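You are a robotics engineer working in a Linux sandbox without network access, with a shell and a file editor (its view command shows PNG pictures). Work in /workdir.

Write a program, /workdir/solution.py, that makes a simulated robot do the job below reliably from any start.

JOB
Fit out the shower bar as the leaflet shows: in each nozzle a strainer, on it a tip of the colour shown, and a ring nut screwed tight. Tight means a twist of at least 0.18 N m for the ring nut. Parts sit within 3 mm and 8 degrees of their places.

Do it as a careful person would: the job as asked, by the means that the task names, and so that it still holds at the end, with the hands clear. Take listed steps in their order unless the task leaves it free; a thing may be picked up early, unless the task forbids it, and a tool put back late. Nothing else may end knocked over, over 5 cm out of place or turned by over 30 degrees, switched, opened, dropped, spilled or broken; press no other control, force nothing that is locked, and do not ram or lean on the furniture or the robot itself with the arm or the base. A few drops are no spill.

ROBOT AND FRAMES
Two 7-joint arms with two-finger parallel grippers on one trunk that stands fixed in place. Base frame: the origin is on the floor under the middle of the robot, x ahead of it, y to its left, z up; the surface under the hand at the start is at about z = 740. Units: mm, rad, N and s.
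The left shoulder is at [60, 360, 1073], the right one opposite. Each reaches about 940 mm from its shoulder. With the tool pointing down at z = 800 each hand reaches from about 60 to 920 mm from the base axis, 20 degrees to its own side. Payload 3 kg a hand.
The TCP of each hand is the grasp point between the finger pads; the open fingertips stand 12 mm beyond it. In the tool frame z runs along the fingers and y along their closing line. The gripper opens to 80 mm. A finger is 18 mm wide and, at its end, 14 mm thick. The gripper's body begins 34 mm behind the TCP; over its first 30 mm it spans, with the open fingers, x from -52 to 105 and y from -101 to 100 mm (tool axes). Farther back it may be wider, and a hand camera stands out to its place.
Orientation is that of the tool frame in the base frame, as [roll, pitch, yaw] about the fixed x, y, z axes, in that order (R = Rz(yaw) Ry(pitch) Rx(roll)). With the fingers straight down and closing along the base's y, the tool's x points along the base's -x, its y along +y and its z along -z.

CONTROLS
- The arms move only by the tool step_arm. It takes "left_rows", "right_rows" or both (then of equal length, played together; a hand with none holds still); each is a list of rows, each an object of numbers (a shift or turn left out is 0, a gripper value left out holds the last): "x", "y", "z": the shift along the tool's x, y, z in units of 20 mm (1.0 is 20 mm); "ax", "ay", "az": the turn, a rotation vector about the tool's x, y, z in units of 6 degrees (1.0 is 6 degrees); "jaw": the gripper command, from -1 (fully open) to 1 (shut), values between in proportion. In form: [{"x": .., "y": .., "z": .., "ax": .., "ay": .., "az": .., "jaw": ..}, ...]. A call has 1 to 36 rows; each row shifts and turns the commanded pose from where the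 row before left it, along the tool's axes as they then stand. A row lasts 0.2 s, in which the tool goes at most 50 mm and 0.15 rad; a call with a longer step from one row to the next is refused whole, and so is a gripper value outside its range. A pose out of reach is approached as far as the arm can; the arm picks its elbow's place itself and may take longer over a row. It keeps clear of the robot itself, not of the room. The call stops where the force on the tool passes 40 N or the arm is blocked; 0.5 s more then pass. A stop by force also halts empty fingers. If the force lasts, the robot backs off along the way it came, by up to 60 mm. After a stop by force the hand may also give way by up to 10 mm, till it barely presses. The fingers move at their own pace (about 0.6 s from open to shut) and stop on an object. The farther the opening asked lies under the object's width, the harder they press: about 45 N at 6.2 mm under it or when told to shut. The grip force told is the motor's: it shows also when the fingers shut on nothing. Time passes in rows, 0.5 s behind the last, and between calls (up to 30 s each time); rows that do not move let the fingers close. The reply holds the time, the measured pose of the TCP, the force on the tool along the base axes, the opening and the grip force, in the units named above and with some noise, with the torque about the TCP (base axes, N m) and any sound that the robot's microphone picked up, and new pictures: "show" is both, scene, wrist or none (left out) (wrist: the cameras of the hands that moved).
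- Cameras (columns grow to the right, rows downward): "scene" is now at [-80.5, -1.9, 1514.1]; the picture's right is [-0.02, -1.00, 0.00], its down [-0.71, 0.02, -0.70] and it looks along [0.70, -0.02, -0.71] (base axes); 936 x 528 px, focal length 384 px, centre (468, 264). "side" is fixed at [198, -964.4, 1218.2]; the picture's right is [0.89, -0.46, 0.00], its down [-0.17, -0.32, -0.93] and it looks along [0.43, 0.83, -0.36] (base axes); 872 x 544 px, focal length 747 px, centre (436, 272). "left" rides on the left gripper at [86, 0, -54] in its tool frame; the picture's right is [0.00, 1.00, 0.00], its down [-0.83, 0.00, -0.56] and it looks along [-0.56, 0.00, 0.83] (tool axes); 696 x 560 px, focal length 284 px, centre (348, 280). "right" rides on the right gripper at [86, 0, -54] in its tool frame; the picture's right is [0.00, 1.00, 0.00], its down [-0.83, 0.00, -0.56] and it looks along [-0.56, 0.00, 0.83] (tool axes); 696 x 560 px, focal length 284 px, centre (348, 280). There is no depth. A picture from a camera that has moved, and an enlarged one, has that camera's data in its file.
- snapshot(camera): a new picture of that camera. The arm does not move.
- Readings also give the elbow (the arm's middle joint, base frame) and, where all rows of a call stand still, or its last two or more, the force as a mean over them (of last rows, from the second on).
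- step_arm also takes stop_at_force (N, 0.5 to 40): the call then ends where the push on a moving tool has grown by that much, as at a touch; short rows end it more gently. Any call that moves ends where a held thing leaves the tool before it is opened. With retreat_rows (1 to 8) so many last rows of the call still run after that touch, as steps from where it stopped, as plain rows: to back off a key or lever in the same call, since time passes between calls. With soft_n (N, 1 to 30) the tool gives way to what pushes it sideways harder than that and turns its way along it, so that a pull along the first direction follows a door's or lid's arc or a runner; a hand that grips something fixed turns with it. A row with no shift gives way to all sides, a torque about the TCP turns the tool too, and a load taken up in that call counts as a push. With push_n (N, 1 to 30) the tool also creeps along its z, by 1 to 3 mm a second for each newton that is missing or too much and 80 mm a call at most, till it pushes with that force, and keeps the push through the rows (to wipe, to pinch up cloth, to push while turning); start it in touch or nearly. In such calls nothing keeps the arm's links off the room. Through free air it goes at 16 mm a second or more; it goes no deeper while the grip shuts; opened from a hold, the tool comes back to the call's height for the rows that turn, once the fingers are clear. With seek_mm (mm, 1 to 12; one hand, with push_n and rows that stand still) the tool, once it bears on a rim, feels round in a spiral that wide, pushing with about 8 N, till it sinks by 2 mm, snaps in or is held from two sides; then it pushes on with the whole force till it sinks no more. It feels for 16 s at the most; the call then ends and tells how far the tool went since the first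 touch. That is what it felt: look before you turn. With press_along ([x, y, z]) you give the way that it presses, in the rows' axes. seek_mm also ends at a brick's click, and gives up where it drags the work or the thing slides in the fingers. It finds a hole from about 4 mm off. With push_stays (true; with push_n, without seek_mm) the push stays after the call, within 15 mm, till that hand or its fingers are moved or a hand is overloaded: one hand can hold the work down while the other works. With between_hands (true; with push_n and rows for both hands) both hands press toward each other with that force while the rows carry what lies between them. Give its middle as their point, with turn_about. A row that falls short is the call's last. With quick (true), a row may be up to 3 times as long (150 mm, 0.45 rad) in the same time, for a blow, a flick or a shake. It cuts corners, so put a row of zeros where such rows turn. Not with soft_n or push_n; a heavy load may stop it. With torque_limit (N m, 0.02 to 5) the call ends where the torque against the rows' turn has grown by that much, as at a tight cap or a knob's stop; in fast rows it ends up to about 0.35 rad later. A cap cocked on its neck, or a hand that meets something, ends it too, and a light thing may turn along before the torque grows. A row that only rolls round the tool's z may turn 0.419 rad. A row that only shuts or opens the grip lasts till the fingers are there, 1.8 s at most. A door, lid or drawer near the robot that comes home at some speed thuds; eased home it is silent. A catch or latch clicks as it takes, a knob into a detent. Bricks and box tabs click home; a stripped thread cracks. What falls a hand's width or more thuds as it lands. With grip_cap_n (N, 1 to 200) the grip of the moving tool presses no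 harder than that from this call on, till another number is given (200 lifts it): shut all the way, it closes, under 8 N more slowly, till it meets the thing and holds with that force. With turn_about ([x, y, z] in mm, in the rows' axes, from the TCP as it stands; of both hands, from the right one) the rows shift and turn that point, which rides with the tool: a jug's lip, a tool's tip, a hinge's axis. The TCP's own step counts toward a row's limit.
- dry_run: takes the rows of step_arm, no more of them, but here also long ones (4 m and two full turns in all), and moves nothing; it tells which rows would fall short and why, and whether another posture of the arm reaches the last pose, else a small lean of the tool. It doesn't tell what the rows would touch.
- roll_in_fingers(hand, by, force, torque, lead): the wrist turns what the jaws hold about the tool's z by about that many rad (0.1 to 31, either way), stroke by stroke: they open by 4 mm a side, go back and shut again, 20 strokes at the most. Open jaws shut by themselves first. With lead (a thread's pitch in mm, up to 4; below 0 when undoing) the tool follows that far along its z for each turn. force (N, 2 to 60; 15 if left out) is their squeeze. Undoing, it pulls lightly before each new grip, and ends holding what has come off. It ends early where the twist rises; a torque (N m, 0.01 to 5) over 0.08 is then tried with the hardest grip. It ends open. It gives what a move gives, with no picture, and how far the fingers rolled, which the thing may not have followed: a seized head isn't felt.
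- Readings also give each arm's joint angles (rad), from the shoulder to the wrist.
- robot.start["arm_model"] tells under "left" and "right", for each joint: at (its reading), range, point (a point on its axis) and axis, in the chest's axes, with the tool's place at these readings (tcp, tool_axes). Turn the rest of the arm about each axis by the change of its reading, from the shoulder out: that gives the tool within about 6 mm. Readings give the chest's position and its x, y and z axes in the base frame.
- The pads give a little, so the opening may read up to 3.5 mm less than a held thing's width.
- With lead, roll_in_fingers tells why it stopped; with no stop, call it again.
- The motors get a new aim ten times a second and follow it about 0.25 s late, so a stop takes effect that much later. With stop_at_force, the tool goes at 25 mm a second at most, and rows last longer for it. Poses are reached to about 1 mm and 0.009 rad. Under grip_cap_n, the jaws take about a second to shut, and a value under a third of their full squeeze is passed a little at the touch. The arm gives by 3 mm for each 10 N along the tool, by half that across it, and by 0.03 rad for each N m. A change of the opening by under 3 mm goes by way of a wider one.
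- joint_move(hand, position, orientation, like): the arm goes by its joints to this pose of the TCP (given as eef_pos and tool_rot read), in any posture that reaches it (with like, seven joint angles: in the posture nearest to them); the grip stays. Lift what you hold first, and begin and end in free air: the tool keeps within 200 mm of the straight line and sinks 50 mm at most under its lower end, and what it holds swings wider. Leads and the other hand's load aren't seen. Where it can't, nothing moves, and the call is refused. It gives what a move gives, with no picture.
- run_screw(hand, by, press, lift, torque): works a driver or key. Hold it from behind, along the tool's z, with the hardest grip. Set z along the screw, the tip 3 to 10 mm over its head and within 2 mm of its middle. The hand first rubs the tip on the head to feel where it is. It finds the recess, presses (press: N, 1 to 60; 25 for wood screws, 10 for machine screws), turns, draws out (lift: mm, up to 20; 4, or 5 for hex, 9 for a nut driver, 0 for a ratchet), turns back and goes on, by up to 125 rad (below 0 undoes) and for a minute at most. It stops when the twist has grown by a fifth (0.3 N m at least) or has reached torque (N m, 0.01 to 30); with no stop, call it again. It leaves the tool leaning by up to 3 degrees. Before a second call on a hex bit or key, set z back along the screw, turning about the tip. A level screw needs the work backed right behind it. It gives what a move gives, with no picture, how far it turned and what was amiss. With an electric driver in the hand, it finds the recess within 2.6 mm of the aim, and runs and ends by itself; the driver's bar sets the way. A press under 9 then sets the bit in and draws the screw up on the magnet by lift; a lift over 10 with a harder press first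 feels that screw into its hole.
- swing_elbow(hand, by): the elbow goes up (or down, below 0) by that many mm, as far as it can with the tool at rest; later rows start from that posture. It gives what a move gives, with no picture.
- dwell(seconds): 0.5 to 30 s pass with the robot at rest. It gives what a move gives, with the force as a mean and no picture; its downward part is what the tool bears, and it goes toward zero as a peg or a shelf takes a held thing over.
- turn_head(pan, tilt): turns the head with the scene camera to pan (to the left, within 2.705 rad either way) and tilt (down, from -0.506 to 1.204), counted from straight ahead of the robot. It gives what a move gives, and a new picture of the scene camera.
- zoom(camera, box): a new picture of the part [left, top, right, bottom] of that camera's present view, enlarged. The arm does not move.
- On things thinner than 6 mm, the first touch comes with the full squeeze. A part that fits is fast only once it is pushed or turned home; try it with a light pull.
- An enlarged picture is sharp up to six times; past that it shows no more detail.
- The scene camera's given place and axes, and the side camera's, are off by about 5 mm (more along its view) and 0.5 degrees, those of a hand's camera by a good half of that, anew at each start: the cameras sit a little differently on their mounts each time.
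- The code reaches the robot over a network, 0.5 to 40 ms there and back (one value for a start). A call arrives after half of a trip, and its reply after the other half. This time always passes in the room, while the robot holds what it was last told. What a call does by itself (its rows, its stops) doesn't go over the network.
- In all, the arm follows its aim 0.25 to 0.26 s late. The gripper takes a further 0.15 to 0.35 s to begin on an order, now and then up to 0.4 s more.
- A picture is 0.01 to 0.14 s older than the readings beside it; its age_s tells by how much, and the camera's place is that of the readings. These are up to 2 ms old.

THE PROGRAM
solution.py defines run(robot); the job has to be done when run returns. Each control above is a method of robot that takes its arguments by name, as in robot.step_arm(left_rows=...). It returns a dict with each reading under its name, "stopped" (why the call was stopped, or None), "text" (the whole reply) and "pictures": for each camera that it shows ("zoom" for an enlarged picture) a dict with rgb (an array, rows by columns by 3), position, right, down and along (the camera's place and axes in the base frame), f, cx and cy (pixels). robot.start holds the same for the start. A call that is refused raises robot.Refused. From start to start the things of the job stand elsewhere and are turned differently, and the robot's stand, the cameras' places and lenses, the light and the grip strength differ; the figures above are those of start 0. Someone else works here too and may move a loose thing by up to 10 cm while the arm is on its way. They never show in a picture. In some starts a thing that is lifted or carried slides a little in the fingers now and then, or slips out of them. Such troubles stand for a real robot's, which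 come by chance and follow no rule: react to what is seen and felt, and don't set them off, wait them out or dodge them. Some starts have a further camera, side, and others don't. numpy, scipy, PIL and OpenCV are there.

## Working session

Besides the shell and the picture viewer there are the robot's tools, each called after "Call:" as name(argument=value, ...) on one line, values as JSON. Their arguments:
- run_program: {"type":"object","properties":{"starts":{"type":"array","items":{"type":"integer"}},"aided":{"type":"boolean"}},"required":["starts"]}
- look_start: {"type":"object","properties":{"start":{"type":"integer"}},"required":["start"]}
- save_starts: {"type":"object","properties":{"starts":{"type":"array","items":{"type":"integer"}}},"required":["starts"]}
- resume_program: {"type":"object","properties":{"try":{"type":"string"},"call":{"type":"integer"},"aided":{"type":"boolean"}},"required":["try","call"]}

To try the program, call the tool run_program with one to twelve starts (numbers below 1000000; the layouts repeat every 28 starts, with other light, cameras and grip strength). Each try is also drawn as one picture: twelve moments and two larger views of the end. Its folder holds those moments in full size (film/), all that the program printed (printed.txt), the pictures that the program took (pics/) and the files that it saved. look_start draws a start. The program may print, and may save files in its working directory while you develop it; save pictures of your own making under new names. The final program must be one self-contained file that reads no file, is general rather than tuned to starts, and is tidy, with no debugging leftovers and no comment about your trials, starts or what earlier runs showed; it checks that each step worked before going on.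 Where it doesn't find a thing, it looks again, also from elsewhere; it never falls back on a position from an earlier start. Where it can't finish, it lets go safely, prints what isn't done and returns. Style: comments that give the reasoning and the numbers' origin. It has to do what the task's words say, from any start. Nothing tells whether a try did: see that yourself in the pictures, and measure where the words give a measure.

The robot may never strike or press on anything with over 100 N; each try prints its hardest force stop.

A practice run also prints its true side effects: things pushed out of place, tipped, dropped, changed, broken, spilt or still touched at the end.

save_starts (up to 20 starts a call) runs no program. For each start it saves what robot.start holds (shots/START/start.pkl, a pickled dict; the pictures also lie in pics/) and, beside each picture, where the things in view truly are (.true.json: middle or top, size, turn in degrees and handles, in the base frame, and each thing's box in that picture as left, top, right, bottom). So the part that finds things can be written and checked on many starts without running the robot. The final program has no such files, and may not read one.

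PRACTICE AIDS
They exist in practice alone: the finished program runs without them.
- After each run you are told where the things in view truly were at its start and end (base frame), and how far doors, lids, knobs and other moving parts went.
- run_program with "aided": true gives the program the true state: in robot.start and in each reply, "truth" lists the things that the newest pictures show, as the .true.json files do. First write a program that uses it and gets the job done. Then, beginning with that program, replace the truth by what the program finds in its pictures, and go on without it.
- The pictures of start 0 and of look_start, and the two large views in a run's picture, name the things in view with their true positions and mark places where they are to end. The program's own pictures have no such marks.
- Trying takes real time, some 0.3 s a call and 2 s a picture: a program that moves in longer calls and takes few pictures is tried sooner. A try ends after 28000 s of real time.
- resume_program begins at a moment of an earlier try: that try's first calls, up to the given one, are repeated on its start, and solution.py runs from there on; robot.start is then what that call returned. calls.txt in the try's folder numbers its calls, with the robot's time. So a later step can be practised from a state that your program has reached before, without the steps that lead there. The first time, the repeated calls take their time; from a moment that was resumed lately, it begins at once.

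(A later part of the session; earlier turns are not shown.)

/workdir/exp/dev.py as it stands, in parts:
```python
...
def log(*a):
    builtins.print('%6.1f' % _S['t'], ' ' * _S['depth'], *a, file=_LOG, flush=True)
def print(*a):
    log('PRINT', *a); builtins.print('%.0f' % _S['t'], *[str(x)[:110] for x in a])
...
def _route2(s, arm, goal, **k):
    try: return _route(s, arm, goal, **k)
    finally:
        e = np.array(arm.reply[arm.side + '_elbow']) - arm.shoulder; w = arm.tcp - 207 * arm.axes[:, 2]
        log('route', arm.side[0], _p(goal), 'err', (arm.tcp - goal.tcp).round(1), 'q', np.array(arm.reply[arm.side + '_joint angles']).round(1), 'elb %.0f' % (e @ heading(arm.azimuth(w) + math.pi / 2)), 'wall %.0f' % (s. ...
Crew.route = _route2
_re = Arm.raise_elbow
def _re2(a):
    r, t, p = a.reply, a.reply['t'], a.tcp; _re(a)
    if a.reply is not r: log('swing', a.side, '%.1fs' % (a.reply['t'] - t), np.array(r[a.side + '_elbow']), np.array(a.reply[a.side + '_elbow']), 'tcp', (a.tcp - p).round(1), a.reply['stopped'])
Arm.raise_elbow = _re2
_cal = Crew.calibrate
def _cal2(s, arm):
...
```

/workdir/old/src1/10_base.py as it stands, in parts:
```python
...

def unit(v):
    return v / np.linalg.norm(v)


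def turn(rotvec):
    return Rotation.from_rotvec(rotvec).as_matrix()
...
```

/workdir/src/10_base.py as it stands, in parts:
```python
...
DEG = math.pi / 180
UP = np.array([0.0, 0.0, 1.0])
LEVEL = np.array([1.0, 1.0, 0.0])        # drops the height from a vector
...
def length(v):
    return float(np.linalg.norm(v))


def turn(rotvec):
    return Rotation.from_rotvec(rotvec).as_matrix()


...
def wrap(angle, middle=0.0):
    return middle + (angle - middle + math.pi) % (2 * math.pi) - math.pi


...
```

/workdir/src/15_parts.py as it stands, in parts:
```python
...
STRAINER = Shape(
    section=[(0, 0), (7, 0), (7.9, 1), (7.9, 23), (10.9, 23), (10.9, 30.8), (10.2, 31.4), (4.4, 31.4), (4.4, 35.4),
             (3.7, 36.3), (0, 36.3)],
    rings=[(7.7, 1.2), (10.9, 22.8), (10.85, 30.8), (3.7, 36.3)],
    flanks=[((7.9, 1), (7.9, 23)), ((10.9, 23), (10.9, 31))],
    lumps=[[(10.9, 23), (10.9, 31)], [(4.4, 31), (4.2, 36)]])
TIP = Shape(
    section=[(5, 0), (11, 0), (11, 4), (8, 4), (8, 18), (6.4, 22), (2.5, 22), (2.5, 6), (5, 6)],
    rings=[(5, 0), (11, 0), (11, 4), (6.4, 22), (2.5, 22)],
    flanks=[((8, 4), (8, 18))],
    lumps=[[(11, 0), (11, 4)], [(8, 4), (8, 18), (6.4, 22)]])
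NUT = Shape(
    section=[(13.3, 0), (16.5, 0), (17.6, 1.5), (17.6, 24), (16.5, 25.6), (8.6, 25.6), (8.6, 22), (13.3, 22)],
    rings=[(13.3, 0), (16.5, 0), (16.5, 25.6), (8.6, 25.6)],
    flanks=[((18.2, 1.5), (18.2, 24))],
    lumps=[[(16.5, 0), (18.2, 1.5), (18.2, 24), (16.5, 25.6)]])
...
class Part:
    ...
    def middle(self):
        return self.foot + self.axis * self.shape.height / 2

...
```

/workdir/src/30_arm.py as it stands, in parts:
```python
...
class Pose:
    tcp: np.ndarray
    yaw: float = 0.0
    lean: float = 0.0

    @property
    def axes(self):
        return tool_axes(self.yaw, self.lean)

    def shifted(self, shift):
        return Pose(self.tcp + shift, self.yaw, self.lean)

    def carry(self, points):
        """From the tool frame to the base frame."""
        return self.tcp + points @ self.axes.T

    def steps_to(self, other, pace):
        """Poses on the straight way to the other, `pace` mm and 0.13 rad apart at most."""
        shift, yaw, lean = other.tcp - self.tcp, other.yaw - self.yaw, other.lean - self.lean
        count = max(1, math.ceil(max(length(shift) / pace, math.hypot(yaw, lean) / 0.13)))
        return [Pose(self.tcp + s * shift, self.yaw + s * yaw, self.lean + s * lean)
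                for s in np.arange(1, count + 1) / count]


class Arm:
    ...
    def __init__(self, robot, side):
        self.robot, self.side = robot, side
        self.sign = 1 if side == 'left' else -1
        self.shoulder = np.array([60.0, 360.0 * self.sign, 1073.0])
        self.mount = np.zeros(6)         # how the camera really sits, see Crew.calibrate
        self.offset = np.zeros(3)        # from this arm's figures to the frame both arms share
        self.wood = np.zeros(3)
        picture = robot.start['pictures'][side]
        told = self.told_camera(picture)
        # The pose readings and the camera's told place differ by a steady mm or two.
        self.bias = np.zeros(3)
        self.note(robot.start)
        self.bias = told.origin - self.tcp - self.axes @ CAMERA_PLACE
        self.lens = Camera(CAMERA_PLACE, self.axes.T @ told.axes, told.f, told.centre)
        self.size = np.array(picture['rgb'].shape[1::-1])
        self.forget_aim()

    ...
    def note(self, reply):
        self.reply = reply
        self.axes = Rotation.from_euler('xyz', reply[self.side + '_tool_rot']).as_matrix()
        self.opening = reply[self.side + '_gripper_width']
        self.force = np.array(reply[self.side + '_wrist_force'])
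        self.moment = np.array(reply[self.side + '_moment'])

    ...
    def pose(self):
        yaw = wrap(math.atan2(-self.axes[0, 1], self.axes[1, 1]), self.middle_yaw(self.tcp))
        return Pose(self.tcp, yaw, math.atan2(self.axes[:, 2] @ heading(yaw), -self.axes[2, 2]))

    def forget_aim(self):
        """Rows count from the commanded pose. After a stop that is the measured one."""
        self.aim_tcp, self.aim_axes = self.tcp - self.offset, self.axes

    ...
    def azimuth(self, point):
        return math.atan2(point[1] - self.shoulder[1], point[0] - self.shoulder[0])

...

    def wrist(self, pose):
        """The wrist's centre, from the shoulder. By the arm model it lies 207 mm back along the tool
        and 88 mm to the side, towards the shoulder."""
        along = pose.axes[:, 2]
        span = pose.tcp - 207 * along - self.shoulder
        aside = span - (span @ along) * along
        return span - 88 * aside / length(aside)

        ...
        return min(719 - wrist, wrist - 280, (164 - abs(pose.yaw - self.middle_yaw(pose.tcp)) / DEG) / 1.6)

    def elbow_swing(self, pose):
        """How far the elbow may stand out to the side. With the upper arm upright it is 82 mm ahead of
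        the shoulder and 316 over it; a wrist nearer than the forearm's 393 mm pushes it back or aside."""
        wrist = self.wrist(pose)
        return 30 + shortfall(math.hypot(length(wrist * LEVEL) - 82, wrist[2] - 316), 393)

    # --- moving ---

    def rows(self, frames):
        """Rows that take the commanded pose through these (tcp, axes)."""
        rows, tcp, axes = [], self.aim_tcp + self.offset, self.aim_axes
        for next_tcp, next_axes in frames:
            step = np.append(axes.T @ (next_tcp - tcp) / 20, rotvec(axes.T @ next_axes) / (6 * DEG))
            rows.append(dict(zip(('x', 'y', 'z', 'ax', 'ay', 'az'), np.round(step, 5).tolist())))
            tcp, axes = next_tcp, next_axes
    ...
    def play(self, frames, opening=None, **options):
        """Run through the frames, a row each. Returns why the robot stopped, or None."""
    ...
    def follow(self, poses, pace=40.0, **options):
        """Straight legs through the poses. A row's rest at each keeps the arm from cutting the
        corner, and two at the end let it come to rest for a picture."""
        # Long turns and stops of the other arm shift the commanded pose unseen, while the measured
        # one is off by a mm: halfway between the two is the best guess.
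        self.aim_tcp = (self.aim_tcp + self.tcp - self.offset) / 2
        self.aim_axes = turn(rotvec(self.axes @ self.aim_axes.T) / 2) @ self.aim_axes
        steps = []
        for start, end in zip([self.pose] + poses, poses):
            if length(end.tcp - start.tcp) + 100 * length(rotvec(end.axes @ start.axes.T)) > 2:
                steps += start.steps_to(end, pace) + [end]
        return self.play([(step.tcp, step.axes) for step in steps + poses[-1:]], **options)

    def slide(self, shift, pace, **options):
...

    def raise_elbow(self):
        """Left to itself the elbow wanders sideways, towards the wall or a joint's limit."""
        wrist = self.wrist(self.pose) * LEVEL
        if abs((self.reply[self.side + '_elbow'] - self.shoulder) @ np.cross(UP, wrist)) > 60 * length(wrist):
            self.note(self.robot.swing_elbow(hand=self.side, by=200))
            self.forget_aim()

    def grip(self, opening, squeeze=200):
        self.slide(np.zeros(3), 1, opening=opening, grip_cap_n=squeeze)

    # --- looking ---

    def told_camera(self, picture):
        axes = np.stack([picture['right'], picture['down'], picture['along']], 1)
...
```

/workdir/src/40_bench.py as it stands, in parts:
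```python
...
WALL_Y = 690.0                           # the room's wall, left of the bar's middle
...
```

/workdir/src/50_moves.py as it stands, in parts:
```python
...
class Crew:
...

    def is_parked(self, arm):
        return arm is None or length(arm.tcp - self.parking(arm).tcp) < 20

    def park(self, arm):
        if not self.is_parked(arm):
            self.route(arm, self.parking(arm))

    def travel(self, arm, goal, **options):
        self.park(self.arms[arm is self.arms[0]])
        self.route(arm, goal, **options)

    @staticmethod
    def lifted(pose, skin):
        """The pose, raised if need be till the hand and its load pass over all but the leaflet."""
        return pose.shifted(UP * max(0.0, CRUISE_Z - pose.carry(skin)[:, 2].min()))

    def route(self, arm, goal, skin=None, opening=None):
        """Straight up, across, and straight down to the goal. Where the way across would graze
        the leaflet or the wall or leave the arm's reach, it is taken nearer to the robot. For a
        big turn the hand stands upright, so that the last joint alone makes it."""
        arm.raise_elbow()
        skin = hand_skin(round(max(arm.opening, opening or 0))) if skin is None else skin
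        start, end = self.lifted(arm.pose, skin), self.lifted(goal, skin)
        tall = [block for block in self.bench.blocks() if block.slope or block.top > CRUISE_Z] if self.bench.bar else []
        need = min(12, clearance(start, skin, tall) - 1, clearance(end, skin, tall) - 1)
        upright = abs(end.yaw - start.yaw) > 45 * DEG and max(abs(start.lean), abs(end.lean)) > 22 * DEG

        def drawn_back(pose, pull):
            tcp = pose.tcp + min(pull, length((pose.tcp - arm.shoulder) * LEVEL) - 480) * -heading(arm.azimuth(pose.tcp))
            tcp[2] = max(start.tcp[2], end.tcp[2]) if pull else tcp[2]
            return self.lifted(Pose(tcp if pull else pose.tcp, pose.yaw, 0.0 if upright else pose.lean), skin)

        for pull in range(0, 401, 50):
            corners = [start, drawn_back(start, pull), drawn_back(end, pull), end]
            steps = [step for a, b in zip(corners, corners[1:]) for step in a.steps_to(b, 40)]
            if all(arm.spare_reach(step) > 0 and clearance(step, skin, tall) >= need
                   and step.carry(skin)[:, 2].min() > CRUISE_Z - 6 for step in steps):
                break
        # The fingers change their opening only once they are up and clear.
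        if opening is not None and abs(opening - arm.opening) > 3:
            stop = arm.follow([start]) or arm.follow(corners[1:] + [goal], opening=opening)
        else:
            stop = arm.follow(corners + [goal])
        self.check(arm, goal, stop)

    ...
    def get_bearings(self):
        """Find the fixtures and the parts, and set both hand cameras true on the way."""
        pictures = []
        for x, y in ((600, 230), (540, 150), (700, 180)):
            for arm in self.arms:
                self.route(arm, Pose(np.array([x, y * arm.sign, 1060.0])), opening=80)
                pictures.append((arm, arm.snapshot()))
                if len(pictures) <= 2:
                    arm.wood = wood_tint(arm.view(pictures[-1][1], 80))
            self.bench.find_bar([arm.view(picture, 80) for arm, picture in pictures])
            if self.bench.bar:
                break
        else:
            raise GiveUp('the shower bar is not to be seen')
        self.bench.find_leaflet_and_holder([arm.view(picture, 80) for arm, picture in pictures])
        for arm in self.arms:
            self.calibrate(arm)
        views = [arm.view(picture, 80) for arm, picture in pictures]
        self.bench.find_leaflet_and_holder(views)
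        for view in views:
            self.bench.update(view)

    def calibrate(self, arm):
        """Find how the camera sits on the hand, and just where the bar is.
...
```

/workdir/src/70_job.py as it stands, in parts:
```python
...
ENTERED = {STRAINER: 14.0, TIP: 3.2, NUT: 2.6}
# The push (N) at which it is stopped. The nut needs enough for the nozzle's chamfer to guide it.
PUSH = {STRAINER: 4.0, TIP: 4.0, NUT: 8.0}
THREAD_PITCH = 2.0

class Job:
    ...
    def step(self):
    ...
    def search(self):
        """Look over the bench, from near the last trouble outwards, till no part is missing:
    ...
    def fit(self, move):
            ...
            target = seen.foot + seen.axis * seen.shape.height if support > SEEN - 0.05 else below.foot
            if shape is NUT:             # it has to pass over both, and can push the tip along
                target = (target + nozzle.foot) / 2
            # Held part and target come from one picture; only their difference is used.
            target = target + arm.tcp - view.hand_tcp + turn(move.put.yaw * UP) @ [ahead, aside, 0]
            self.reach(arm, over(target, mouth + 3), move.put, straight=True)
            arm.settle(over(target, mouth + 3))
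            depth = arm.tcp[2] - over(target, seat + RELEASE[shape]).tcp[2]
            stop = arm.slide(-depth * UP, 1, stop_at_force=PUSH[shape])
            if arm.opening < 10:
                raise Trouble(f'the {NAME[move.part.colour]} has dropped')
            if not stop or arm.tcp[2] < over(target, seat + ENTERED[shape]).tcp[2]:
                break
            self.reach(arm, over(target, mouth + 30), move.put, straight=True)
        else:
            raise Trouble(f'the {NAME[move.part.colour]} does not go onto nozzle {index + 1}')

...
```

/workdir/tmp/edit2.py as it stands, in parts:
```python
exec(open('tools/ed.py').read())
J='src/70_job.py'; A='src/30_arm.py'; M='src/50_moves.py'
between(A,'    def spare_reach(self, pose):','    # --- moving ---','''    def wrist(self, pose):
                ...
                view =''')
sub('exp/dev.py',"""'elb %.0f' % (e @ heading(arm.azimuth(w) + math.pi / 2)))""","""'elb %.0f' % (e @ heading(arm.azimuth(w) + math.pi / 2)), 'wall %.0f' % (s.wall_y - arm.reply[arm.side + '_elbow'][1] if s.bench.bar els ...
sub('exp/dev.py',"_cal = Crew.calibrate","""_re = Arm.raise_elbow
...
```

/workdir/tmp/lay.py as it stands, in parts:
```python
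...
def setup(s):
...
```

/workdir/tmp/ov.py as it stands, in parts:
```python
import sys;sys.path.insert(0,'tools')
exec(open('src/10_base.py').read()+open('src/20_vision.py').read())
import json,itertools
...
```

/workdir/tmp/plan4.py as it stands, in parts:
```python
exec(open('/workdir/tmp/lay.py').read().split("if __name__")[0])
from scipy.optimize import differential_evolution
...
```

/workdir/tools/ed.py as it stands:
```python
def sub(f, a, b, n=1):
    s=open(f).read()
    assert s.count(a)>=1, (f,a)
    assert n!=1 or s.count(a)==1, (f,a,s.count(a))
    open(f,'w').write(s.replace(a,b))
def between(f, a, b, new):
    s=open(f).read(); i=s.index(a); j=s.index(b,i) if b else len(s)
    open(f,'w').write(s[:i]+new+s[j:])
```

```bash
cd /workdir && grep -E " cal " runs/015_start6/log.txt | cut -c1-200; awk '$1>120 && $1<196' runs/015_start6/log.txt | grep -E "#|play" | cut -c1-150 | head -32; echo; awk '$1>199 && $1<285' runs/015_start5/log.txt | grep -E "#|Move|any|play" | tail -8 | cut -c1-150
```

```text
  28.0  cal right [-0.35  0.74  4.  ] [-0.32 -0.06  0.17] [16.82  0.06 -1.32] -3.09 n 13 med 0.063 max 1.16 off [0.   0.   1.32] bias [ 0.8   0.36 -1.  ]
  53.7  cal left [2.13 1.51 2.06] [0.24 0.13 0.16] [-1.4  -0.1  -0.94] 0.09 n 15 med 0.051 max 0.29 off [1.51 0.1  0.94] bias [-0.7   0.07 -0.3 ]
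 125.5   #5 fetch green [707.6 -95.8 740. ] t0.0 d [-0.35 -0.22  0.01] s 0.56 truth [-0.6 -0.2 -0.2] t0
 132.0   play 1 {'grip_cap_n': 20} [707.4 -96.2 772.1] y15 l-0 err [-1.2  0.5 -0.9] w 20.9 F [0.3 0.1 0. ] M [ 0.02  0.   -0.01] 
 132.0   #6 fetch green [708.4 -96.3 740. ] t0.5 d [ 0.84 -0.52  0.  ] s 0.56 truth [-1.3  0.2 -0.2] t0
 136.2   #7 check_grip green [ 770.7 -160.   838.1] t0.9 d [0.28 0.08 0.06] s 0.48 truth [-0.5 -0.1 -0.2] t1
 136.2   #8 fit steel [ 770.9 -159.8  808. ] t0.3 d [0.3  0.16 0.02] s 0.47 
 141.7   play 21 {'stop_at_force': 4.0} [ 771.5 -159.2  837.6] y15 l-1 err [ 0.3  0.3 12.9] w 20.9 F [-0.5  0.4 -1.3] M [0.01 0.   0.02] stopped in ro
 143.0   #9 check_grip green [ 770.2 -160.7  838.6] t0.2 d [-0.    0.02  0.01] s 0.47 truth [-1.1 -0.4  0.2] t1
 143.0   #10 fit steel [ 770.8 -159.9  808. ] t0.3 d [0.2  0.01 0.02] s 0.46 
 146.8   play 20 {'stop_at_force': 4.0} [ 769.6 -159.3  837.4] y15 l-1 err [-0.6  0.3 13.7] w 20.9 F [-0.1 -1.1  0.6] M [ 0.   -0.01  0.02] stopped in
 148.2   #11 check_grip green [ 770.5 -159.7  838.3] t0.0 d [ 0.02  0.01 -0.01] s 0.48 truth [-0.4 -0.4 -0.4] t1
 148.2   #12 fit steel [ 770.6 -159.9  808. ] t0.3 d [0.05 0.01 0.02] s 0.46 
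 151.6   play 19 {'stop_at_force': 4.0} [ 771.5 -159.7  838.2] y15 l-1 err [ 0.3 -0.4 13.3] w 20.9 F [ 0.  -0.7  0.8] M [-0.01  0.02  0.  ] stopped in
 153.0   #13 check_grip green [ 771.4 -159.5  838.4] t0.0 d [ 0.02  0.01 -0.03] s 0.46 truth [-1.3 -0.5  0.5] t1
 153.0   #14 fit steel [ 770.9 -159.8  808. ] t0.3 d [0.33 0.1  0.02] s 0.47 
 159.3   play 20 {'stop_at_force': 4.0} [ 769.5 -159.9  837.7] y15 l-1 err [ 0.1  0.9 14.1] w 20.9 F [0.6 0.2 1.3] M [-0.01 -0.03  0.01] stopped in ro
 160.6   #15 check_grip green [ 769.1 -160.9  837.5] t0.0 d [ 0.04 -0.01  0.  ] s 0.51 truth [-1.2 -0.2  0.4] t1
 160.6   #16 fit steel [ 770.8 -160.   808. ] t0.3 d [ 0.17 -0.06  0.02] s 0.46 
 167.5   play 21 {'stop_at_force': 4.0} [ 770.9 -158.5  837.8] y15 l-2 err [-0.4 -0.7 14.7] w 20.9 F [-0.5  0.  -0.4] M [-0.01 -0.01 -0.02] stopped in
 168.9   #17 check_grip green [ 770.  -159.8  838.9] t0.0 d [-0.05 -0.01  0.03] s 0.47 truth [-1.  -0.4 -0.1] t1
 168.9   #18 fit steel [ 770.9 -160.   808. ] t0.4 d [ 0.28 -0.07  0.03] s 0.47 
 178.8   play 21 {'stop_at_force': 4.0} [ 769.8 -159.7  822.6] y15 l-1 err [ 0.1  0.6 -0.5] w 20.9 F [ 0.  -0.1 -0.4] M [ 0.   -0.01 -0.01] 
 181.7   #19 fit green [ 770.2 -160.   785.4] t0.6 d [-1.25  0.33 -0.12] s 0.59 truth [-0.3  0.   0.5] t0
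 185.2   #20 fetch green [660.4 -47.6 740. ] t0.1 d [-0.06 -0.61 -0.01] s 0.56 truth [-0.4  0.6 -0.1] t0
 193.2   play 1 {'grip_cap_n': 20} [660.7 -47.9 773.7] y30 l-0 err [0.3 0.7 0.7] w 21.2 F [0.5 1.  0.5] M [0.   0.   0.01] 
 193.2   #21 fetch green [660.9 -48.6 740. ] t0.9 d [ 0.54 -0.96 -0.03] s 0.55 truth [-0.6  0.5 -0.1] t1

 241.9   play 9 {'stop_at_force': 2.5} [525.9 -36.4 754.8] y-45 l0 err [-0.6  0.1  0.6] w 20.9 F [ 0.4 -0.1  0. ] M [ 0.02 -0.04 -0.04] stopped in row
 257.2   #29 examine green [507.3 -11.1 747.5] t88.5 d [ 0.64  5.95 -3.03] s 0.14 truth [0.5 1.4 2. ] t82
 257.2   any_pose green [506.8 -11.2 746.2] t79.6 [ 0.74 -0.65  0.18] s 0.47
 257.2  fetch Move(15.6 right green [506.8 -11.2 746.2] t79.6 pick [527.4 -29.4 757.3] y-41 l-40 op 36 put None noz None)
 270.0   #30 fetch green [506.5 -11.5 746.3] t79.7 d [-0.24 -0.32  0.04] s 0.33 truth [-0.1  0.1  0.5] t82
 276.4   play 1 {'grip_cap_n': 20} [527.  -29.1 756.9] y-42 l-40 err [-0.4  0.3 -0.4] w 21.1 F [ 0.7 -0.6 -0.1] M [-0.02  0.    0.02] 
 276.4   #31 fetch green [506.3 -11.  746.6] t80.8 d [-0.45  0.21  0.4 ] s 0.39 truth [ 0.2 -0.2  0.5] t82
 284.0   play 34 {} [518.6 -32.5 881.2] y12 l0 err [ 3.4  0.1 87.7] w 0.0 F [-0.3 -0.4 -0.1] M [ 0.01 -0.01 -0.01] stopped in row 20 (right hand): the
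```

```bash
cd /workdir && n=$(grep -n "fetch Move.*blue" runs/015_start6/log.txt | tail -1 | cut -d: -f1); tail -n +$n runs/015_start6/log.txt | grep -E "#|play|Move" | cut -c1-175 | head -18; grep -h "stop_at_force': 4.0" runs/01[45]*/log.txt | grep -E "w 2[01]\." | sed -E 's/.*\[ *([0-9.]+) +(-?[0-9.]+) +([0-9.]+) *\] y.*/\3/' | sort -n | tr '\n' ' '; echo;  grep -h "stop_at_force': 4.0" runs/01[45]*/log.txt | grep -E "w 1[45]\." | grep stopped | sed -E 's/.*\[ *([0-9.]+) +(-?[0-9.]+) +([0-9.]+) *\] y.*/\3/' | sort -n | tr '\n' ' '
```

```text
 566.2  fetch Move(1.1 right blue [ 688.1 -138.5  740. ] t0.0 pick [ 688.1 -138.5  760. ] y-30 l0 op 36 put [770.8 -19.9 837.7] y30 l0 noz 2)
 571.3   #75 fetch blue [ 689.4 -138.2  740. ] t0.0 d [ 1.32  0.36 -0.01] s 0.68 truth [-0.4  0.2  0. ] t0
 579.1   play 1 {'grip_cap_n': 20} [ 689.7 -138.3  760.4] y-30 l0 err [-0.7 -0.2  0.4] w 15.0 F [0.2 0.1 0.4] M [ 0.   -0.02 -0.01] 
 579.1   #76 fetch blue [ 689.4 -138.5  740. ] t0.0 d [ 0.01 -0.34  0.  ] s 0.54 truth [-0.4 -0.5  0. ] t0
 584.2   #77 check_grip blue [771.1 -19.4 852.1] t0.5 d [ 0.12  0.04 -0.03] s 0.55 truth [-1.1  0.4 -0.1] t0
 584.2   #78 fit green [770.8 -20.2 785.5] t0.2 d [0.24 0.07 0.02] s 0.55 truth [-0.9  0.2  0.3] t0
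 591.9   play 8 {'stop_at_force': 4.0} [772.8 -19.5 840.3] y30 l-0 err [-0.4  0.   1.8] w 15.0 F [-0.6  0.6  0.2] M [-0.01  0.    0.  ] stopped in row 8 (right hand): the forc
 593.2   #79 check_grip blue [769.2 -20.3 852.4] t0.2 d [ 0.04  0.03 -0.07] s 0.55 truth [-1.2 -0.7 -0.4] t0
 593.2   #80 fit green [771.6 -19.9 785.5] t0.2 d [1.06 0.4  0.03] s 0.55 truth [-0.7 -0.1  0.3] t0
 597.8   play 8 {'stop_at_force': 4.0} [771.6 -17.7 840.6] y30 l0 err [0.6 0.8 2.4] w 15.0 F [ 0.4 -0.8  0. ] M [0.   0.03 0.  ] stopped in row 8 (right hand): the force on th
 599.1   #81 check_grip blue [770.7 -20.5 852.2] t0.0 d [ 0.03  0.02 -0.  ] s 0.55 truth [-0.8 -0.5 -0.2] t0
 599.1   #82 fit green [770.7 -19.2 785.5] t0.3 d [0.09 1.1  0.02] s 0.55 truth [-0.7  0.1  0.3] t0
 604.3   play 8 {'stop_at_force': 4.0} [772.5 -17.6 841.1] y30 l-0 err [-0.7  0.6  3.8] w 15.0 F [0.  0.5 0.4] M [-0.03  0.01  0.01] stopped in row 8 (right hand): the force o
 605.6   #83 check_grip blue [770.5 -20.2 852.7] t0.0 d [-0.04 -0.02  0.  ] s 0.55 truth [-0.6  0.3  0.3] t0
 605.6   #84 fit green [770.9 -19.2 785.5] t0.2 d [0.35 1.05 0.03] s 0.55 truth [-1.   0.2  0.3] t0
 609.9   play 7 {'stop_at_force': 4.0} [771.8 -17.6 838.3] y30 l0 err [ 1.1  0.8 -0.7] w 15.0 F [-0.2  0.1  1.4] M [ 0.    0.01 -0.02] 
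 612.4   #85 fit blue [771.3 -19.1 816.9] t0.1 d [0.67 0.33 0.2 ] s 0.63 truth [-1.3  0.1  0.1] t0
 612.4  fetch Move(0.8 right black [ 741.7 -398.1  740. ] t0.0 pick [ 741.7 -398.1  762. ] y-0 l0 op 49 put [770.7 -89.9 825.8] y15 l0 noz 1)
822.1 822.3 822.3 822.6 822.6 822.9 822.9 823. 823.1 823.3 823.3 823.3 823.4 823.4 823.5 823.5 823.6 823.7 823.7 823.8 823.8 823.8 823.9 823.9 824.1 824.1 824.1 824.1 824.1 824.3 824.3 824.5 824.6 824.6 824.8 824.9 825. 825. 825.1 825.2 825.2 825.3 825.4 826.2 826.3 826.6 826.8 827. 831.4 831.4 837.4 837.6 837.7 837.8 838.2 838.5 839.6 839.7 
839.5 840. 840.3 840.6 840.9 841.1 
```

```bash
cd /workdir && cat > tmp/edit3.py <<'E'
exec(open('tools/ed.py').read())
J='src/70_job.py'; A='src/30_arm.py'; M='src/50_moves.py'; P='src/60_plan.py'; B='src/10_base.py'
sub(B,'''def turn(rotvec):''','''def unit(v):
    return v / (length(v) + 1e-9)


def turn(rotvec):''')
between(A,'    def wrist(self, pose):','    # --- moving ---','''    def posture(self, pose):
        """The arm at this pose with its elbow on top: the places of elbow and wrist from the shoulder,
        the sine of the wrist's downward bend, and the last joint's angle from its middle.

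        By the arm model the upper arm is 327 mm long and the forearm 393, with its axis 12 degrees
        steeper. From the wrist a crank goes 88 mm on to the tool's axis, 207 mm over the TCP.
        """
        axes = pose.axes
        span = pose.tcp - 207 * axes[:, 2] - self.shoulder
        ahead, pitch, bend = unit(span * LEVEL), 0.0, 1.0
        for _ in range(3):               # crank and forearm set each other's direction
            forearm = math.cos(pitch) * ahead + math.sin(pitch) * UP
            crank = unit(forearm @ axes[:, :2])
            wrist = span - 88 * axes[:, :2] @ crank
            ahead, reach = unit(wrist * LEVEL), length(wrist)
            pitch = (math.asin(wrist[2] / reach) - 12 * DEG
                     - math.acos(min(1.0, (393 ** 2 - 327 ** 2 + reach ** 2) / (2 * 393 * reach))))
            bend = min(bend, axes[:, 2] @ (math.sin(pitch) * ahead - math.cos(pitch) * UP))
        elbow = wrist - 393 * (math.cos(pitch + 12 * DEG) * ahead + math.sin(pitch + 12 * DEG) * UP)
        roll = wrap(-math.atan2(crank[1], -crank[0]), pose.yaw - self.azimuth(pose.tcp)) + self.sign * 45 * DEG
        return elbow, wrist, bend, roll

    def spare_reach(self, pose):
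        """How far the pose is from the arm's limits, in mm or what counts as such. A wrist that is
        nearly straight makes the elbow swing wide; the elbow's housing stands out by 90 mm."""
        elbow, wrist, bend, roll = self.posture(pose)
        return min(719 - length(wrist), length(wrist) - 280, 200 * (bend - 0.1), (164 - abs(roll) / DEG) / 1.6,
                   self.wall_y - self.shoulder[1] - elbow[1] - 130)

''')
sub(A,'''        self.wood = np.zeros(3)
''','''        self.wood = np.zeros(3)
        self.wall_y = 520.0              # as near as it can be, till the bar tells where it is
''')
between(A,'    def raise_elbow(self):','    def grip(self','''    def raise_elbow(self):
        """Left to itself the elbow wanders sideways, towards the wall or a joint's limit. Returns
        the room that it then has."""
        def room():
            return self.wall_y - self.reply[self.side + '_elbow'][1] - 100

        left = np.cross(UP, unit(self.posture(self.pose)[1] * LEVEL))
        if not -100 < (self.reply[self.side + '_elbow'] - self.shoulder) @ left < np.clip(room() - 70, 25, 100):
            self.note(self.robot.swing_elbow(hand=self.side, by=200))
            self.forget_aim()
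        return room()

''')
sub(A,'''        return self.play([(step.tcp, step.axes) for step in steps + poses[-1:]], **options)
''','''        frames, stop = [(step.tcp, step.axes) for step in steps + poses[-1:]], None
        while frames and not stop:       # in pieces, as the elbow may wander by 30 mm a row
            count = max(2, min(int(self.raise_elbow() / 30), 14))
            stop, frames = self.play(frames[:count], **options), frames[count:]
        return stop
''')
sub(M,"        arm.raise_elbow()\n","")
between(M,'    @property\n    def wall_y','    def is_parked','''    @staticmethod
    def parking(arm):
        """Out to the side; the left arm with its hand 50 mm off the wall and its upper arm upright."""
        return Pose(np.array([440.0, -400.0, 1020.0] if arm.sign < 0 else [530.0, min(470.0, arm.wall_y - 150), 980.0]))

    def spare_room(self, arm, pose):
        """The arm's spare reach, or less where it comes near the parked one."""
        other = self.arms[arm is self.arms[0]]
        return min(arm.spare_reach(pose), length((pose.tcp - self.parking(other).tcp) * LEVEL) - 280)

''')
sub(M,'''        for arm in self.arms:
            self.calibrate(arm)
''','''        for arm in self.arms:
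            arm.wall_y = self.bench.bar.centre[1] + WALL_Y
        for arm in self.arms:
            self.calibrate(arm)
''')
sub('exp/dev.py',"(s.wall_y - arm.reply[arm.side + '_elbow'][1] if s.bench.bar else 999)","(arm.wall_y - arm.reply[arm.side + '_elbow'][1])")
sub('exp/dev.py',"r, t, p = a.reply, a.reply['t'], a.tcp; _re(a)","r, t, p = a.reply, a.reply['t'], a.tcp; out = _re(a)\n    if a.side == 'left' and a.wall_y - r['left_elbow'][1] < 150: log('NEAR route l wall %.0f' % (a.wall_y - r['left_elbow'][1]))")
sub('exp/dev.py',"a.reply['stopped'])\nArm.raise","a.reply['stopped'])\n    return out\nArm.raise")
sub(J,"""# The push (N) at which it is stopped. The nut needs enough for the nozzle's chamfer to guide it.
PUSH = {STRAINER: 4.0, TIP: 4.0, NUT: 8.0}
""","""PUSH = 8.0                               # N: enough for a chamfer to draw the hand a mm aside
""")
sub(J,"PUSH[shape]","PUSH")
sub('tmp/lay.py',"    T={}","    for a in c.arms: a.wall_y=b.bar.centre[1]+WALL_Y\n    T={}")
sub('tmp/t8.py',"    T={}","    for a in c.arms: a.wall_y=b.bar.centre[1]+WALL_Y\n    T={}")
E
python3 tmp/edit3.py; cat > tmp/ik.py <<'E'
exec(open('/workdir/tmp/lay.py').read().split("if __name__")[0])
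import re,time
j,T=setup(3); arms={a.side[0]:a for a in j.crew.arms}
rows=[]
for f in glob.glob('runs/01[45]*/log.txt'):
    for l in open(f):
        m=re.search(r'route (.) \[(.*?)\] y(-?\d+) l(-?\d+) err \[(.*?)\] q \[(.*?)\] elb (-?\d+)',l)
        if m and length(np.array(m[5].split(),float))<5:
            a=arms[m[1]];p=Pose(np.array(m[2].split(),float),int(m[3])*DEG,int(m[4])*DEG);q=np.array(m[6].split(),float)
            e,w,b,r=a.posture(p)
            rows.append((int(m[7]),p.lean/DEG,b,math.sin(q[5])*math.cos(q[4]),r,-(q[6]+a.sign*math.pi/4), (p.yaw-a.azimuth(p.tcp))/DEG,q[4],q[5]))
R_=np.array(rows); k=abs(R_[:,0])<15
print(len(R_),k.sum(),'bend err',np.abs(R_[k,2]-R_[k,3]).max(),'roll err', np.abs(R_[k,4]+R_[k,5]).max(), np.abs(R_[k,4]-R_[k,5]).max())
print(R_[(abs(R_[:,1])>22)])
print(R_[R_[:,2]<0.2])
t=time.time()
for _ in range(1000):a.spare_reach(p)
print(time.time()-t,'ms')
E
python3 tmp/ik.py
```

```text
1102 468 bend err 0.2508378557448565 roll err 2.810073187685981 4.9325361394327105
[[   8.    -48.      0.9     0.88    0.34   -0.39  -45.67   -0.5     1.5 ]
 [ -31.     33.     -0.38   -0.38    1.45   -1.09    4.     -0.2    -0.4 ]
 [   9.     28.     -0.24   -0.2    -0.93    0.79   -2.84    0.     -0.2 ]
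 [   8.     28.      0.5     0.48   -0.93    0.69   -4.69    0.1     0.5 ]
 [  13.    -48.      0.92    0.92   -1.18    0.39  -38.56    0.4     1.6 ]
 [ -23.     32.     -0.44   -0.48    1.01    0.99    3.94    0.     -0.5 ]
 [  -3.     35.      0.29    0.28    1.52   -1.49   19.27   -0.3     0.3 ]
 [  15.     35.      0.41    0.37    1.03   -1.09    6.7    -0.3     0.4 ]
 [  40.    -48.      0.66    0.89    0.25    1.89   87.17   -0.4     1.3 ]
 [ -82.     36.     -0.45   -0.42    1.19    1.59    4.76    0.5    -0.5 ]
 [  21.    -52.      0.64    0.71    1.46   -1.49   79.39    0.7     1.2 ]
 [ -69.     36.     -0.5    -0.54    3.31   -1.29    5.66   -0.3    -0.6 ]
 [ -19.    -40.      0.7     0.74   -1.52   -0.01  -76.27    0.6     1.1 ]
 [   1.    -61.     -0.95   -0.7    -0.71    0.89  170.39   -2.9     0.8 ]
 [ -42.    -43.      0.17    0.17    2.57    3.69  184.2    -0.5     0.2 ]
 [ 180.    -45.     -0.58   -0.44   -0.37    2.99  143.48    0.4    -0.5 ]
 [  86.     28.      0.24    0.26    0.06   -0.69  -19.33   -0.5     0.3 ]
 [  37.     27.      0.56    0.47    0.93   -1.09    5.04   -0.6     0.6 ]
 [ 221.    -52.     -0.86    0.1    -5.48    1.41 -180.92   -1.4     0.6 ]
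 [ 208.    -52.     -0.86    0.1    -5.48    1.41 -180.92   -1.4     0.6 ]
 [ 222.    -52.     -0.86    0.11   -5.48    1.41 -180.92   -1.4     0.7 ]
 [ 196.    -52.     -0.86   -0.55   -5.48    0.11 -180.92   -2.9     0.6 ]
 [ 191.    -52.     -0.86   -0.55   -5.48    0.11 -180.92   -2.9     0.6 ]
 [ 194.    -52.     -0.86   -0.47   -5.48    0.11 -180.92   -2.9     0.5 ]
 [ 194.    -52.     -0.86   -0.53   -5.48    0.11 -180.92   -2.8     0.6 ]
 [ 192.    -52.     -0.86   -0.47   -5.48    0.11 -180.92   -2.9     0.5 ]
 [ 205.    -52.     -0.86   -0.53   -5.48    0.11 -180.92   -2.8     0.6 ]
 [ 192.    -52.     -0.86   -0.47   -5.48    0.11 -180.92   -2.9     0.5 ]
 [ 192.    -52.     -0.86   -0.55   -5.48    0.11 -180.92   -2.9     0.6 ]
 [ 187.    -52.     -0.86   -0.47   -5.48    0.11 -180.92   -2.9     0.5 ]
 [ 195.    -52.     -0.86   -0.45   -5.48    0.11 -180.92   -2.8     0.5 ]
 [ 194.    -52.     -0.86   -0.55   -5.48    0.11 -180.92   -2.9     0.6 ]
 [ 191.    -52.     -0.86   -0.47   -5.48    0.11 -180.92   -2.9     0.5 ]
 [ 185.    -52.     -0.86   -0.47   -5.48    0.11 -180.92   -2.9     0.5 ]
 [ 193.    -52.     -0.86   -0.55   -5.48    0.11 -180.92   -2.9     0.6 ]
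 [ 190.    -52.     -0.86   -0.55   -5.48    0.11 -180.92   -2.9     0.6 ]
 [ 195.    -52.     -0.86   -0.55   -5.48    0.11 -180.92   -2.9     0.6 ]
 [ 192.    -52.     -0.86   -0.55   -5.48    0.11 -180.92   -2.9     0.6 ]
 [ 192.    -52.     -0.86   -0.55   -5.48    0.11 -180.92   -2.9     0.6 ]
 [ 205.    -52.     -0.86   -0.53   -5.48    0.11 -180.92   -2.8     0.6 ]
 [ 193.    -52.     -0.86   -0.55   -5.48    0.11 -180.92   -2.9     0.6 ]
 [ 191.    -52.     -0.86   -0.47   -5.48    0.11 -180.92   -2.9     0.5 ]
 [ 190.    -52.     -0.86   -0.55   -5.48    0.01 -180.92   -2.9     0.6 ]
 [ 196.    -52.     -0.86   -0.55   -5.48    0.11 -180.92   -2.9     0.6 ]
 [ 192.    -52.     -0.86   -0.55   -5.48    0.11 -180.92   -2.9     0.6 ]
 [ 205.    -52.     -0.86   -0.53   -5.48    0.11 -180.92   -2.8     0.6 ]
 [ 191.    -52.     -0.86   -0.47   -5.48    0.11 -180.92   -2.9     0.5 ]
 [ 191.    -52.     -0.86   -0.47   -5.48    0.11 -180.92   -2.9     0.5 ]
 [ 207.    -52.     -0.86   -0.53   -5.48    0.11 -180.92   -2.8     0.6 ]
 [ 191.    -52.     -0.86   -0.47   -5.48    0.11 -180.92   -2.9     0.5 ]
 [ 193.    -52.     -0.86   -0.47   -5.48    0.11 -180.92   -2.9     0.5 ]
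 [ 193.    -52.     -0.86   -0.47   -5.48    0.11 -180.92   -2.9     0.5 ]
 [ 187.    -52.     -0.86   -0.47   -5.48    0.01 -180.92   -2.9     0.5 ]
 [ 191.    -52.     -0.86   -0.47   -5.48    0.11 -180.92   -2.9     0.5 ]
 [ 212.    -52.     -0.86   -0.53   -5.48    0.21 -180.92   -2.8     0.6 ]
 [ 205.    -52.     -0.86   -0.53   -5.48    0.11 -180.92   -2.8     0.6 ]
 [ 192.    -52.     -0.86   -0.47   -5.48    0.11 -180.92   -2.9     0.5 ]
 [ 190.    -52.     -0.86   -0.47   -5.48    0.11 -180.92   -2.9     0.5 ]
 [ 192.    -52.     -0.86   -0.47   -5.48    0.11 -180.92   -2.9     0.5 ]
 [ 208.    -52.     -0.86   -0.53   -5.48    0.11 -180.92   -2.8     0.6 ]
 [ 190.    -52.     -0.86   -0.55   -5.48    0.11 -180.92   -2.9     0.6 ]
 [ 186.    -52.     -0.86   -0.55   -5.48    0.01 -180.92   -2.9     0.6 ]
 [ 188.    -52.     -0.86   -0.47   -5.48    0.11 -180.92   -2.9     0.5 ]
 [ 190.    -52.     -0.86   -0.47   -5.48    0.11 -180.92   -2.9     0.5 ]
 [ 193.    -52.     -0.86   -0.47   -5.48    0.11 -180.92   -2.9     0.5 ]
 [ 193.    -52.     -0.86   -0.55   -5.48    0.11 -180.92   -2.9     0.6 ]
 [ 191.    -52.     -0.86   -0.55   -5.48    0.11 -180.92   -2.9     0.6 ]
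 [ 187.    -52.     -0.86   -0.47   -5.48    0.11 -180.92   -2.9     0.5 ]
 [ 207.    -52.     -0.86   -0.53   -5.48    0.11 -180.92   -2.8     0.6 ]
 [ 191.    -52.     -0.86   -0.47   -5.48    0.11 -180.92   -2.9     0.5 ]
 [ 192.    -52.     -0.86   -0.45   -5.48    0.11 -180.92   -2.8     0.5 ]
 [ 202.    -52.     -0.86   -0.53   -5.48    0.11 -180.92   -2.8     0.6 ]
 [ 194.    -52.     -0.86   -0.55   -5.48    0.11 -180.92   -2.9     0.6 ]
 [ 192.    -52.     -0.86   -0.47   -5.48    0.11 -180.92   -2.9     0.5 ]
 [ 188.    -52.     -0.86   -0.47   -5.48    0.11 -180.92   -2.9     0.5 ]
 [ 189.    -52.     -0.86   -0.55   -5.48    0.11 -180.92   -2.9     0.6 ]
 [ 190.    -52.     -0.86   -0.47   -5.48    0.11 -180.92   -2.9     0.5 ]
 [ 188.    -52.     -0.86   -0.47   -5.48    0.11 -180.92   -2.9     0.5 ]
 [ 193.    -52.     -0.86   -0.55   -5.48    0.11 -180.92   -2.9     0.6 ]
 [ 196.    -52.     -0.86   -0.55   -5.48    0.11 -180.92   -2.9     0.6 ]
 [ 190.    -52.     -0.86   -0.47   -5.48    0.11 -180.92   -2.9     0.5 ]
 [ 190.    -52.     -0.86   -0.55   -5.48    0.11 -180.92   -2.9     0.6 ]
 [ 191.    -52.     -0.86   -0.55   -5.48    0.11 -180.92   -2.9     0.6 ]
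 [ 191.    -52.     -0.86   -0.55   -5.48    0.11 -180.92   -2.9     0.6 ]
 [ 193.    -52.     -0.86   -0.55   -5.48    0.11 -180.92   -2.9     0.6 ]
 [ 198.    -52.     -0.86   -0.53   -5.48    0.11 -180.92   -2.8     0.6 ]
 [  11.     31.      0.52    0.52    1.53   -1.59   25.81   -0.4     0.6 ]
 [ -36.     31.     -0.12    0.03    2.69   -2.89   43.91   -1.3     0.1 ]
 [  -7.     33.      0.45    0.46   -1.34    0.29  -17.19   -0.3     0.5 ]
 [ 132.     31.     -0.28   -0.24   -2.74   -0.71  -35.35   -0.6    -0.3 ]
 [ -16.     28.      0.65    0.7     0.47    1.89   51.67    0.2     0.8 ]
 [ -19.    -37.      0.38    0.42    1.64    3.19  159.69   -0.5     0.5 ]
 [ 167.    -37.     -0.28   -0.11    0.06    1.79  135.88   -1.     -0.2 ]
 [ 254.    -52.     -0.83   -0.58    0.73    0.41 -177.51   -2.7     0.7 ]
 [ 275.    -52.     -0.83   -0.58    0.73    0.51 -177.51   -2.7     0.7 ]]
[[  51.     15.      0.09    0.1    -2.1    -0.21  -43.92   -0.1     0.1 ]
 [ -31.     33.     -0.38   -0.38    1.45   -1.09    4.     -0.2    -0.4 ]
 [   9.     28.     -0.24   -0.2    -0.93    0.79   -2.84    0.     -0.2 ]
 [   6.     20.      0.04    0.      0.58   -1.09    4.66   -0.3     0.  ]
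 [ -68.     -5.      0.15    0.21    1.49    2.69  143.34   -0.8     0.3 ]
 [   3.     16.     -0.04    0.05    1.88   -2.29   35.88   -1.      0.1 ]
 [ -23.     32.     -0.44   -0.48    1.01    0.99    3.94    0.     -0.5 ]
 [ -82.     36.     -0.45   -0.42    1.19    1.59    4.76    0.5    -0.5 ]
 [ -69.     36.     -0.5    -0.54    3.31   -1.29    5.66   -0.3    -0.6 ]
 [  13.      8.      0.19    0.2    -1.5     0.19  -27.55   -0.1     0.2 ]
 [   1.    -61.     -0.95   -0.7    -0.71    0.89  170.39   -2.9     0.8 ]
 [  75.     -7.      0.15    0.18   -1.49    1.01 -145.98   -0.9     0.3 ]
 [ -42.    -43.      0.17    0.17    2.57    3.69  184.2    -0.5     0.2 ]
 [ 180.    -45.     -0.58   -0.44   -0.37    2.99  143.48    0.4    -0.5 ]
 [ 157.     14.      0.15    0.18   -0.99    1.49   -6.73    1.1     0.4 ]
 [  62.     -7.      0.12    0.14   -1.43    1.01 -143.83   -0.8     0.2 ]
 [  -4.     16.     -0.04    0.      1.88   -2.29   35.91   -0.9     0.  ]
 [ 221.    -52.     -0.86    0.1    -5.48    1.41 -180.92   -1.4     0.6 ]
 [ 208.    -52.     -0.86    0.1    -5.48    1.41 -180.92   -1.4     0.6 ]
 [ 222.    -52.     -0.86    0.11   -5.48    1.41 -180.92   -1.4     0.7 ]
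 [ 196.    -52.     -0.86   -0.55   -5.48    0.11 -180.92   -2.9     0.6 ]
 [ 191.    -52.     -0.86   -0.55   -5.48    0.11 -180.92   -2.9     0.6 ]
 [ 194.    -52.     -0.86   -0.47   -5.48    0.11 -180.92   -2.9     0.5 ]
 [ 194.    -52.     -0.86   -0.53   -5.48    0.11 -180.92   -2.8     0.6 ]
 [ 192.    -52.     -0.86   -0.47   -5.48    0.11 -180.92   -2.9     0.5 ]
 [ 205.    -52.     -0.86   -0.53   -5.48    0.11 -180.92   -2.8     0.6 ]
 [ 192.    -52.     -0.86   -0.47   -5.48    0.11 -180.92   -2.9     0.5 ]
 [ 192.    -52.     -0.86   -0.55   -5.48    0.11 -180.92   -2.9     0.6 ]
 [ 187.    -52.     -0.86   -0.47   -5.48    0.11 -180.92   -2.9     0.5 ]
 [ 195.    -52.     -0.86   -0.45   -5.48    0.11 -180.92   -2.8     0.5 ]
 [ 194.    -52.     -0.86   -0.55   -5.48    0.11 -180.92   -2.9     0.6 ]
 [ 191.    -52.     -0.86   -0.47   -5.48    0.11 -180.92   -2.9     0.5 ]
 [ 185.    -52.     -0.86   -0.47   -5.48    0.11 -180.92   -2.9     0.5 ]
 [ 193.    -52.     -0.86   -0.55   -5.48    0.11 -180.92   -2.9     0.6 ]
 [ 190.    -52.     -0.86   -0.55   -5.48    0.11 -180.92   -2.9     0.6 ]
 [ 195.    -52.     -0.86   -0.55   -5.48    0.11 -180.92   -2.9     0.6 ]
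 [ 192.    -52.     -0.86   -0.55   -5.48    0.11 -180.92   -2.9     0.6 ]
 [ 192.    -52.     -0.86   -0.55   -5.48    0.11 -180.92   -2.9     0.6 ]
 [ 205.    -52.     -0.86   -0.53   -5.48    0.11 -180.92   -2.8     0.6 ]
 [ 193.    -52.     -0.86   -0.55   -5.48    0.11 -180.92   -2.9     0.6 ]
 [ 191.    -52.     -0.86   -0.47   -5.48    0.11 -180.92   -2.9     0.5 ]
 [ 190.    -52.     -0.86   -0.55   -5.48    0.01 -180.92   -2.9     0.6 ]
 [ 196.    -52.     -0.86   -0.55   -5.48    0.11 -180.92   -2.9     0.6 ]
 [ 192.    -52.     -0.86   -0.55   -5.48    0.11 -180.92   -2.9     0.6 ]
 [ 205.    -52.     -0.86   -0.53   -5.48    0.11 -180.92   -2.8     0.6 ]
 [ 191.    -52.     -0.86   -0.47   -5.48    0.11 -180.92   -2.9     0.5 ]
 [ 191.    -52.     -0.86   -0.47   -5.48    0.11 -180.92   -2.9     0.5 ]
 [ 207.    -52.     -0.86   -0.53   -5.48    0.11 -180.92   -2.8     0.6 ]
 [ 191.    -52.     -0.86   -0.47   -5.48    0.11 -180.92   -2.9     0.5 ]
 [ 193.    -52.     -0.86   -0.47   -5.48    0.11 -180.92   -2.9     0.5 ]
 [ 193.    -52.     -0.86   -0.47   -5.48    0.11 -180.92   -2.9     0.5 ]
 [ 187.    -52.     -0.86   -0.47   -5.48    0.01 -180.92   -2.9     0.5 ]
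 [ 191.    -52.     -0.86   -0.47   -5.48    0.11 -180.92   -2.9     0.5 ]
 [ 212.    -52.     -0.86   -0.53   -5.48    0.21 -180.92   -2.8     0.6 ]
 [ 205.    -52.     -0.86   -0.53   -5.48    0.11 -180.92   -2.8     0.6 ]
 [ 192.    -52.     -0.86   -0.47   -5.48    0.11 -180.92   -2.9     0.5 ]
 [ 190.    -52.     -0.86   -0.47   -5.48    0.11 -180.92   -2.9     0.5 ]
 [ 192.    -52.     -0.86   -0.47   -5.48    0.11 -180.92   -2.9     0.5 ]
 [ 208.    -52.     -0.86   -0.53   -5.48    0.11 -180.92   -2.8     0.6 ]
 [ 190.    -52.     -0.86   -0.55   -5.48    0.11 -180.92   -2.9     0.6 ]
 [ 186.    -52.     -0.86   -0.55   -5.48    0.01 -180.92   -2.9     0.6 ]
 [ 188.    -52.     -0.86   -0.47   -5.48    0.11 -180.92   -2.9     0.5 ]
 [ 190.    -52.     -0.86   -0.47   -5.48    0.11 -180.92   -2.9     0.5 ]
 [ 193.    -52.     -0.86   -0.47   -5.48    0.11 -180.92   -2.9     0.5 ]
 [ 193.    -52.     -0.86   -0.55   -5.48    0.11 -180.92   -2.9     0.6 ]
 [ 191.    -52.     -0.86   -0.55   -5.48    0.11 -180.92   -2.9     0.6 ]
 [ 187.    -52.     -0.86   -0.47   -5.48    0.11 -180.92   -2.9     0.5 ]
 [ 207.    -52.     -0.86   -0.53   -5.48    0.11 -180.92   -2.8     0.6 ]
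 [ 191.    -52.     -0.86   -0.47   -5.48    0.11 -180.92   -2.9     0.5 ]
 [ 192.    -52.     -0.86   -0.45   -5.48    0.11 -180.92   -2.8     0.5 ]
 [ 202.    -52.     -0.86   -0.53   -5.48    0.11 -180.92   -2.8     0.6 ]
 [ 194.    -52.     -0.86   -0.55   -5.48    0.11 -180.92   -2.9     0.6 ]
 [ 192.    -52.     -0.86   -0.47   -5.48    0.11 -180.92   -2.9     0.5 ]
 [ 188.    -52.     -0.86   -0.47   -5.48    0.11 -180.92   -2.9     0.5 ]
 [ 189.    -52.     -0.86   -0.55   -5.48    0.11 -180.92   -2.9     0.6 ]
 [ 190.    -52.     -0.86   -0.47   -5.48    0.11 -180.92   -2.9     0.5 ]
 [ 188.    -52.     -0.86   -0.47   -5.48    0.11 -180.92   -2.9     0.5 ]
 [ 193.    -52.     -0.86   -0.55   -5.48    0.11 -180.92   -2.9     0.6 ]
 [ 196.    -52.     -0.86   -0.55   -5.48    0.11 -180.92   -2.9     0.6 ]
 [ 190.    -52.     -0.86   -0.47   -5.48    0.11 -180.92   -2.9     0.5 ]
 [ 190.    -52.     -0.86   -0.55   -5.48    0.11 -180.92   -2.9     0.6 ]
 [ 191.    -52.     -0.86   -0.55   -5.48    0.11 -180.92   -2.9     0.6 ]
 [ 191.    -52.     -0.86   -0.55   -5.48    0.11 -180.92   -2.9     0.6 ]
 [ 193.    -52.     -0.86   -0.55   -5.48    0.11 -180.92   -2.9     0.6 ]
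 [ 198.    -52.     -0.86   -0.53   -5.48    0.11 -180.92   -2.8     0.6 ]
 [ -36.     31.     -0.12    0.03    2.69   -2.89   43.91   -1.3     0.1 ]
 [ 132.     31.     -0.28   -0.24   -2.74   -0.71  -35.35   -0.6    -0.3 ]
 [ -37.     14.     -0.05   -0.1     1.5    -1.39   27.7    -0.1    -0.1 ]
 [ 167.    -37.     -0.28   -0.11    0.06    1.79  135.88   -1.     -0.2 ]
 [ 254.    -52.     -0.83   -0.58    0.73    0.41 -177.51   -2.7     0.7 ]
 [ 275.    -52.     -0.83   -0.58    0.73    0.51 -177.51   -2.7     0.7 ]
 [  70.     20.     -0.02    0.05    0.68   -1.69    2.49   -1.1     0.1 ]]
0.05725860595703125 ms
```

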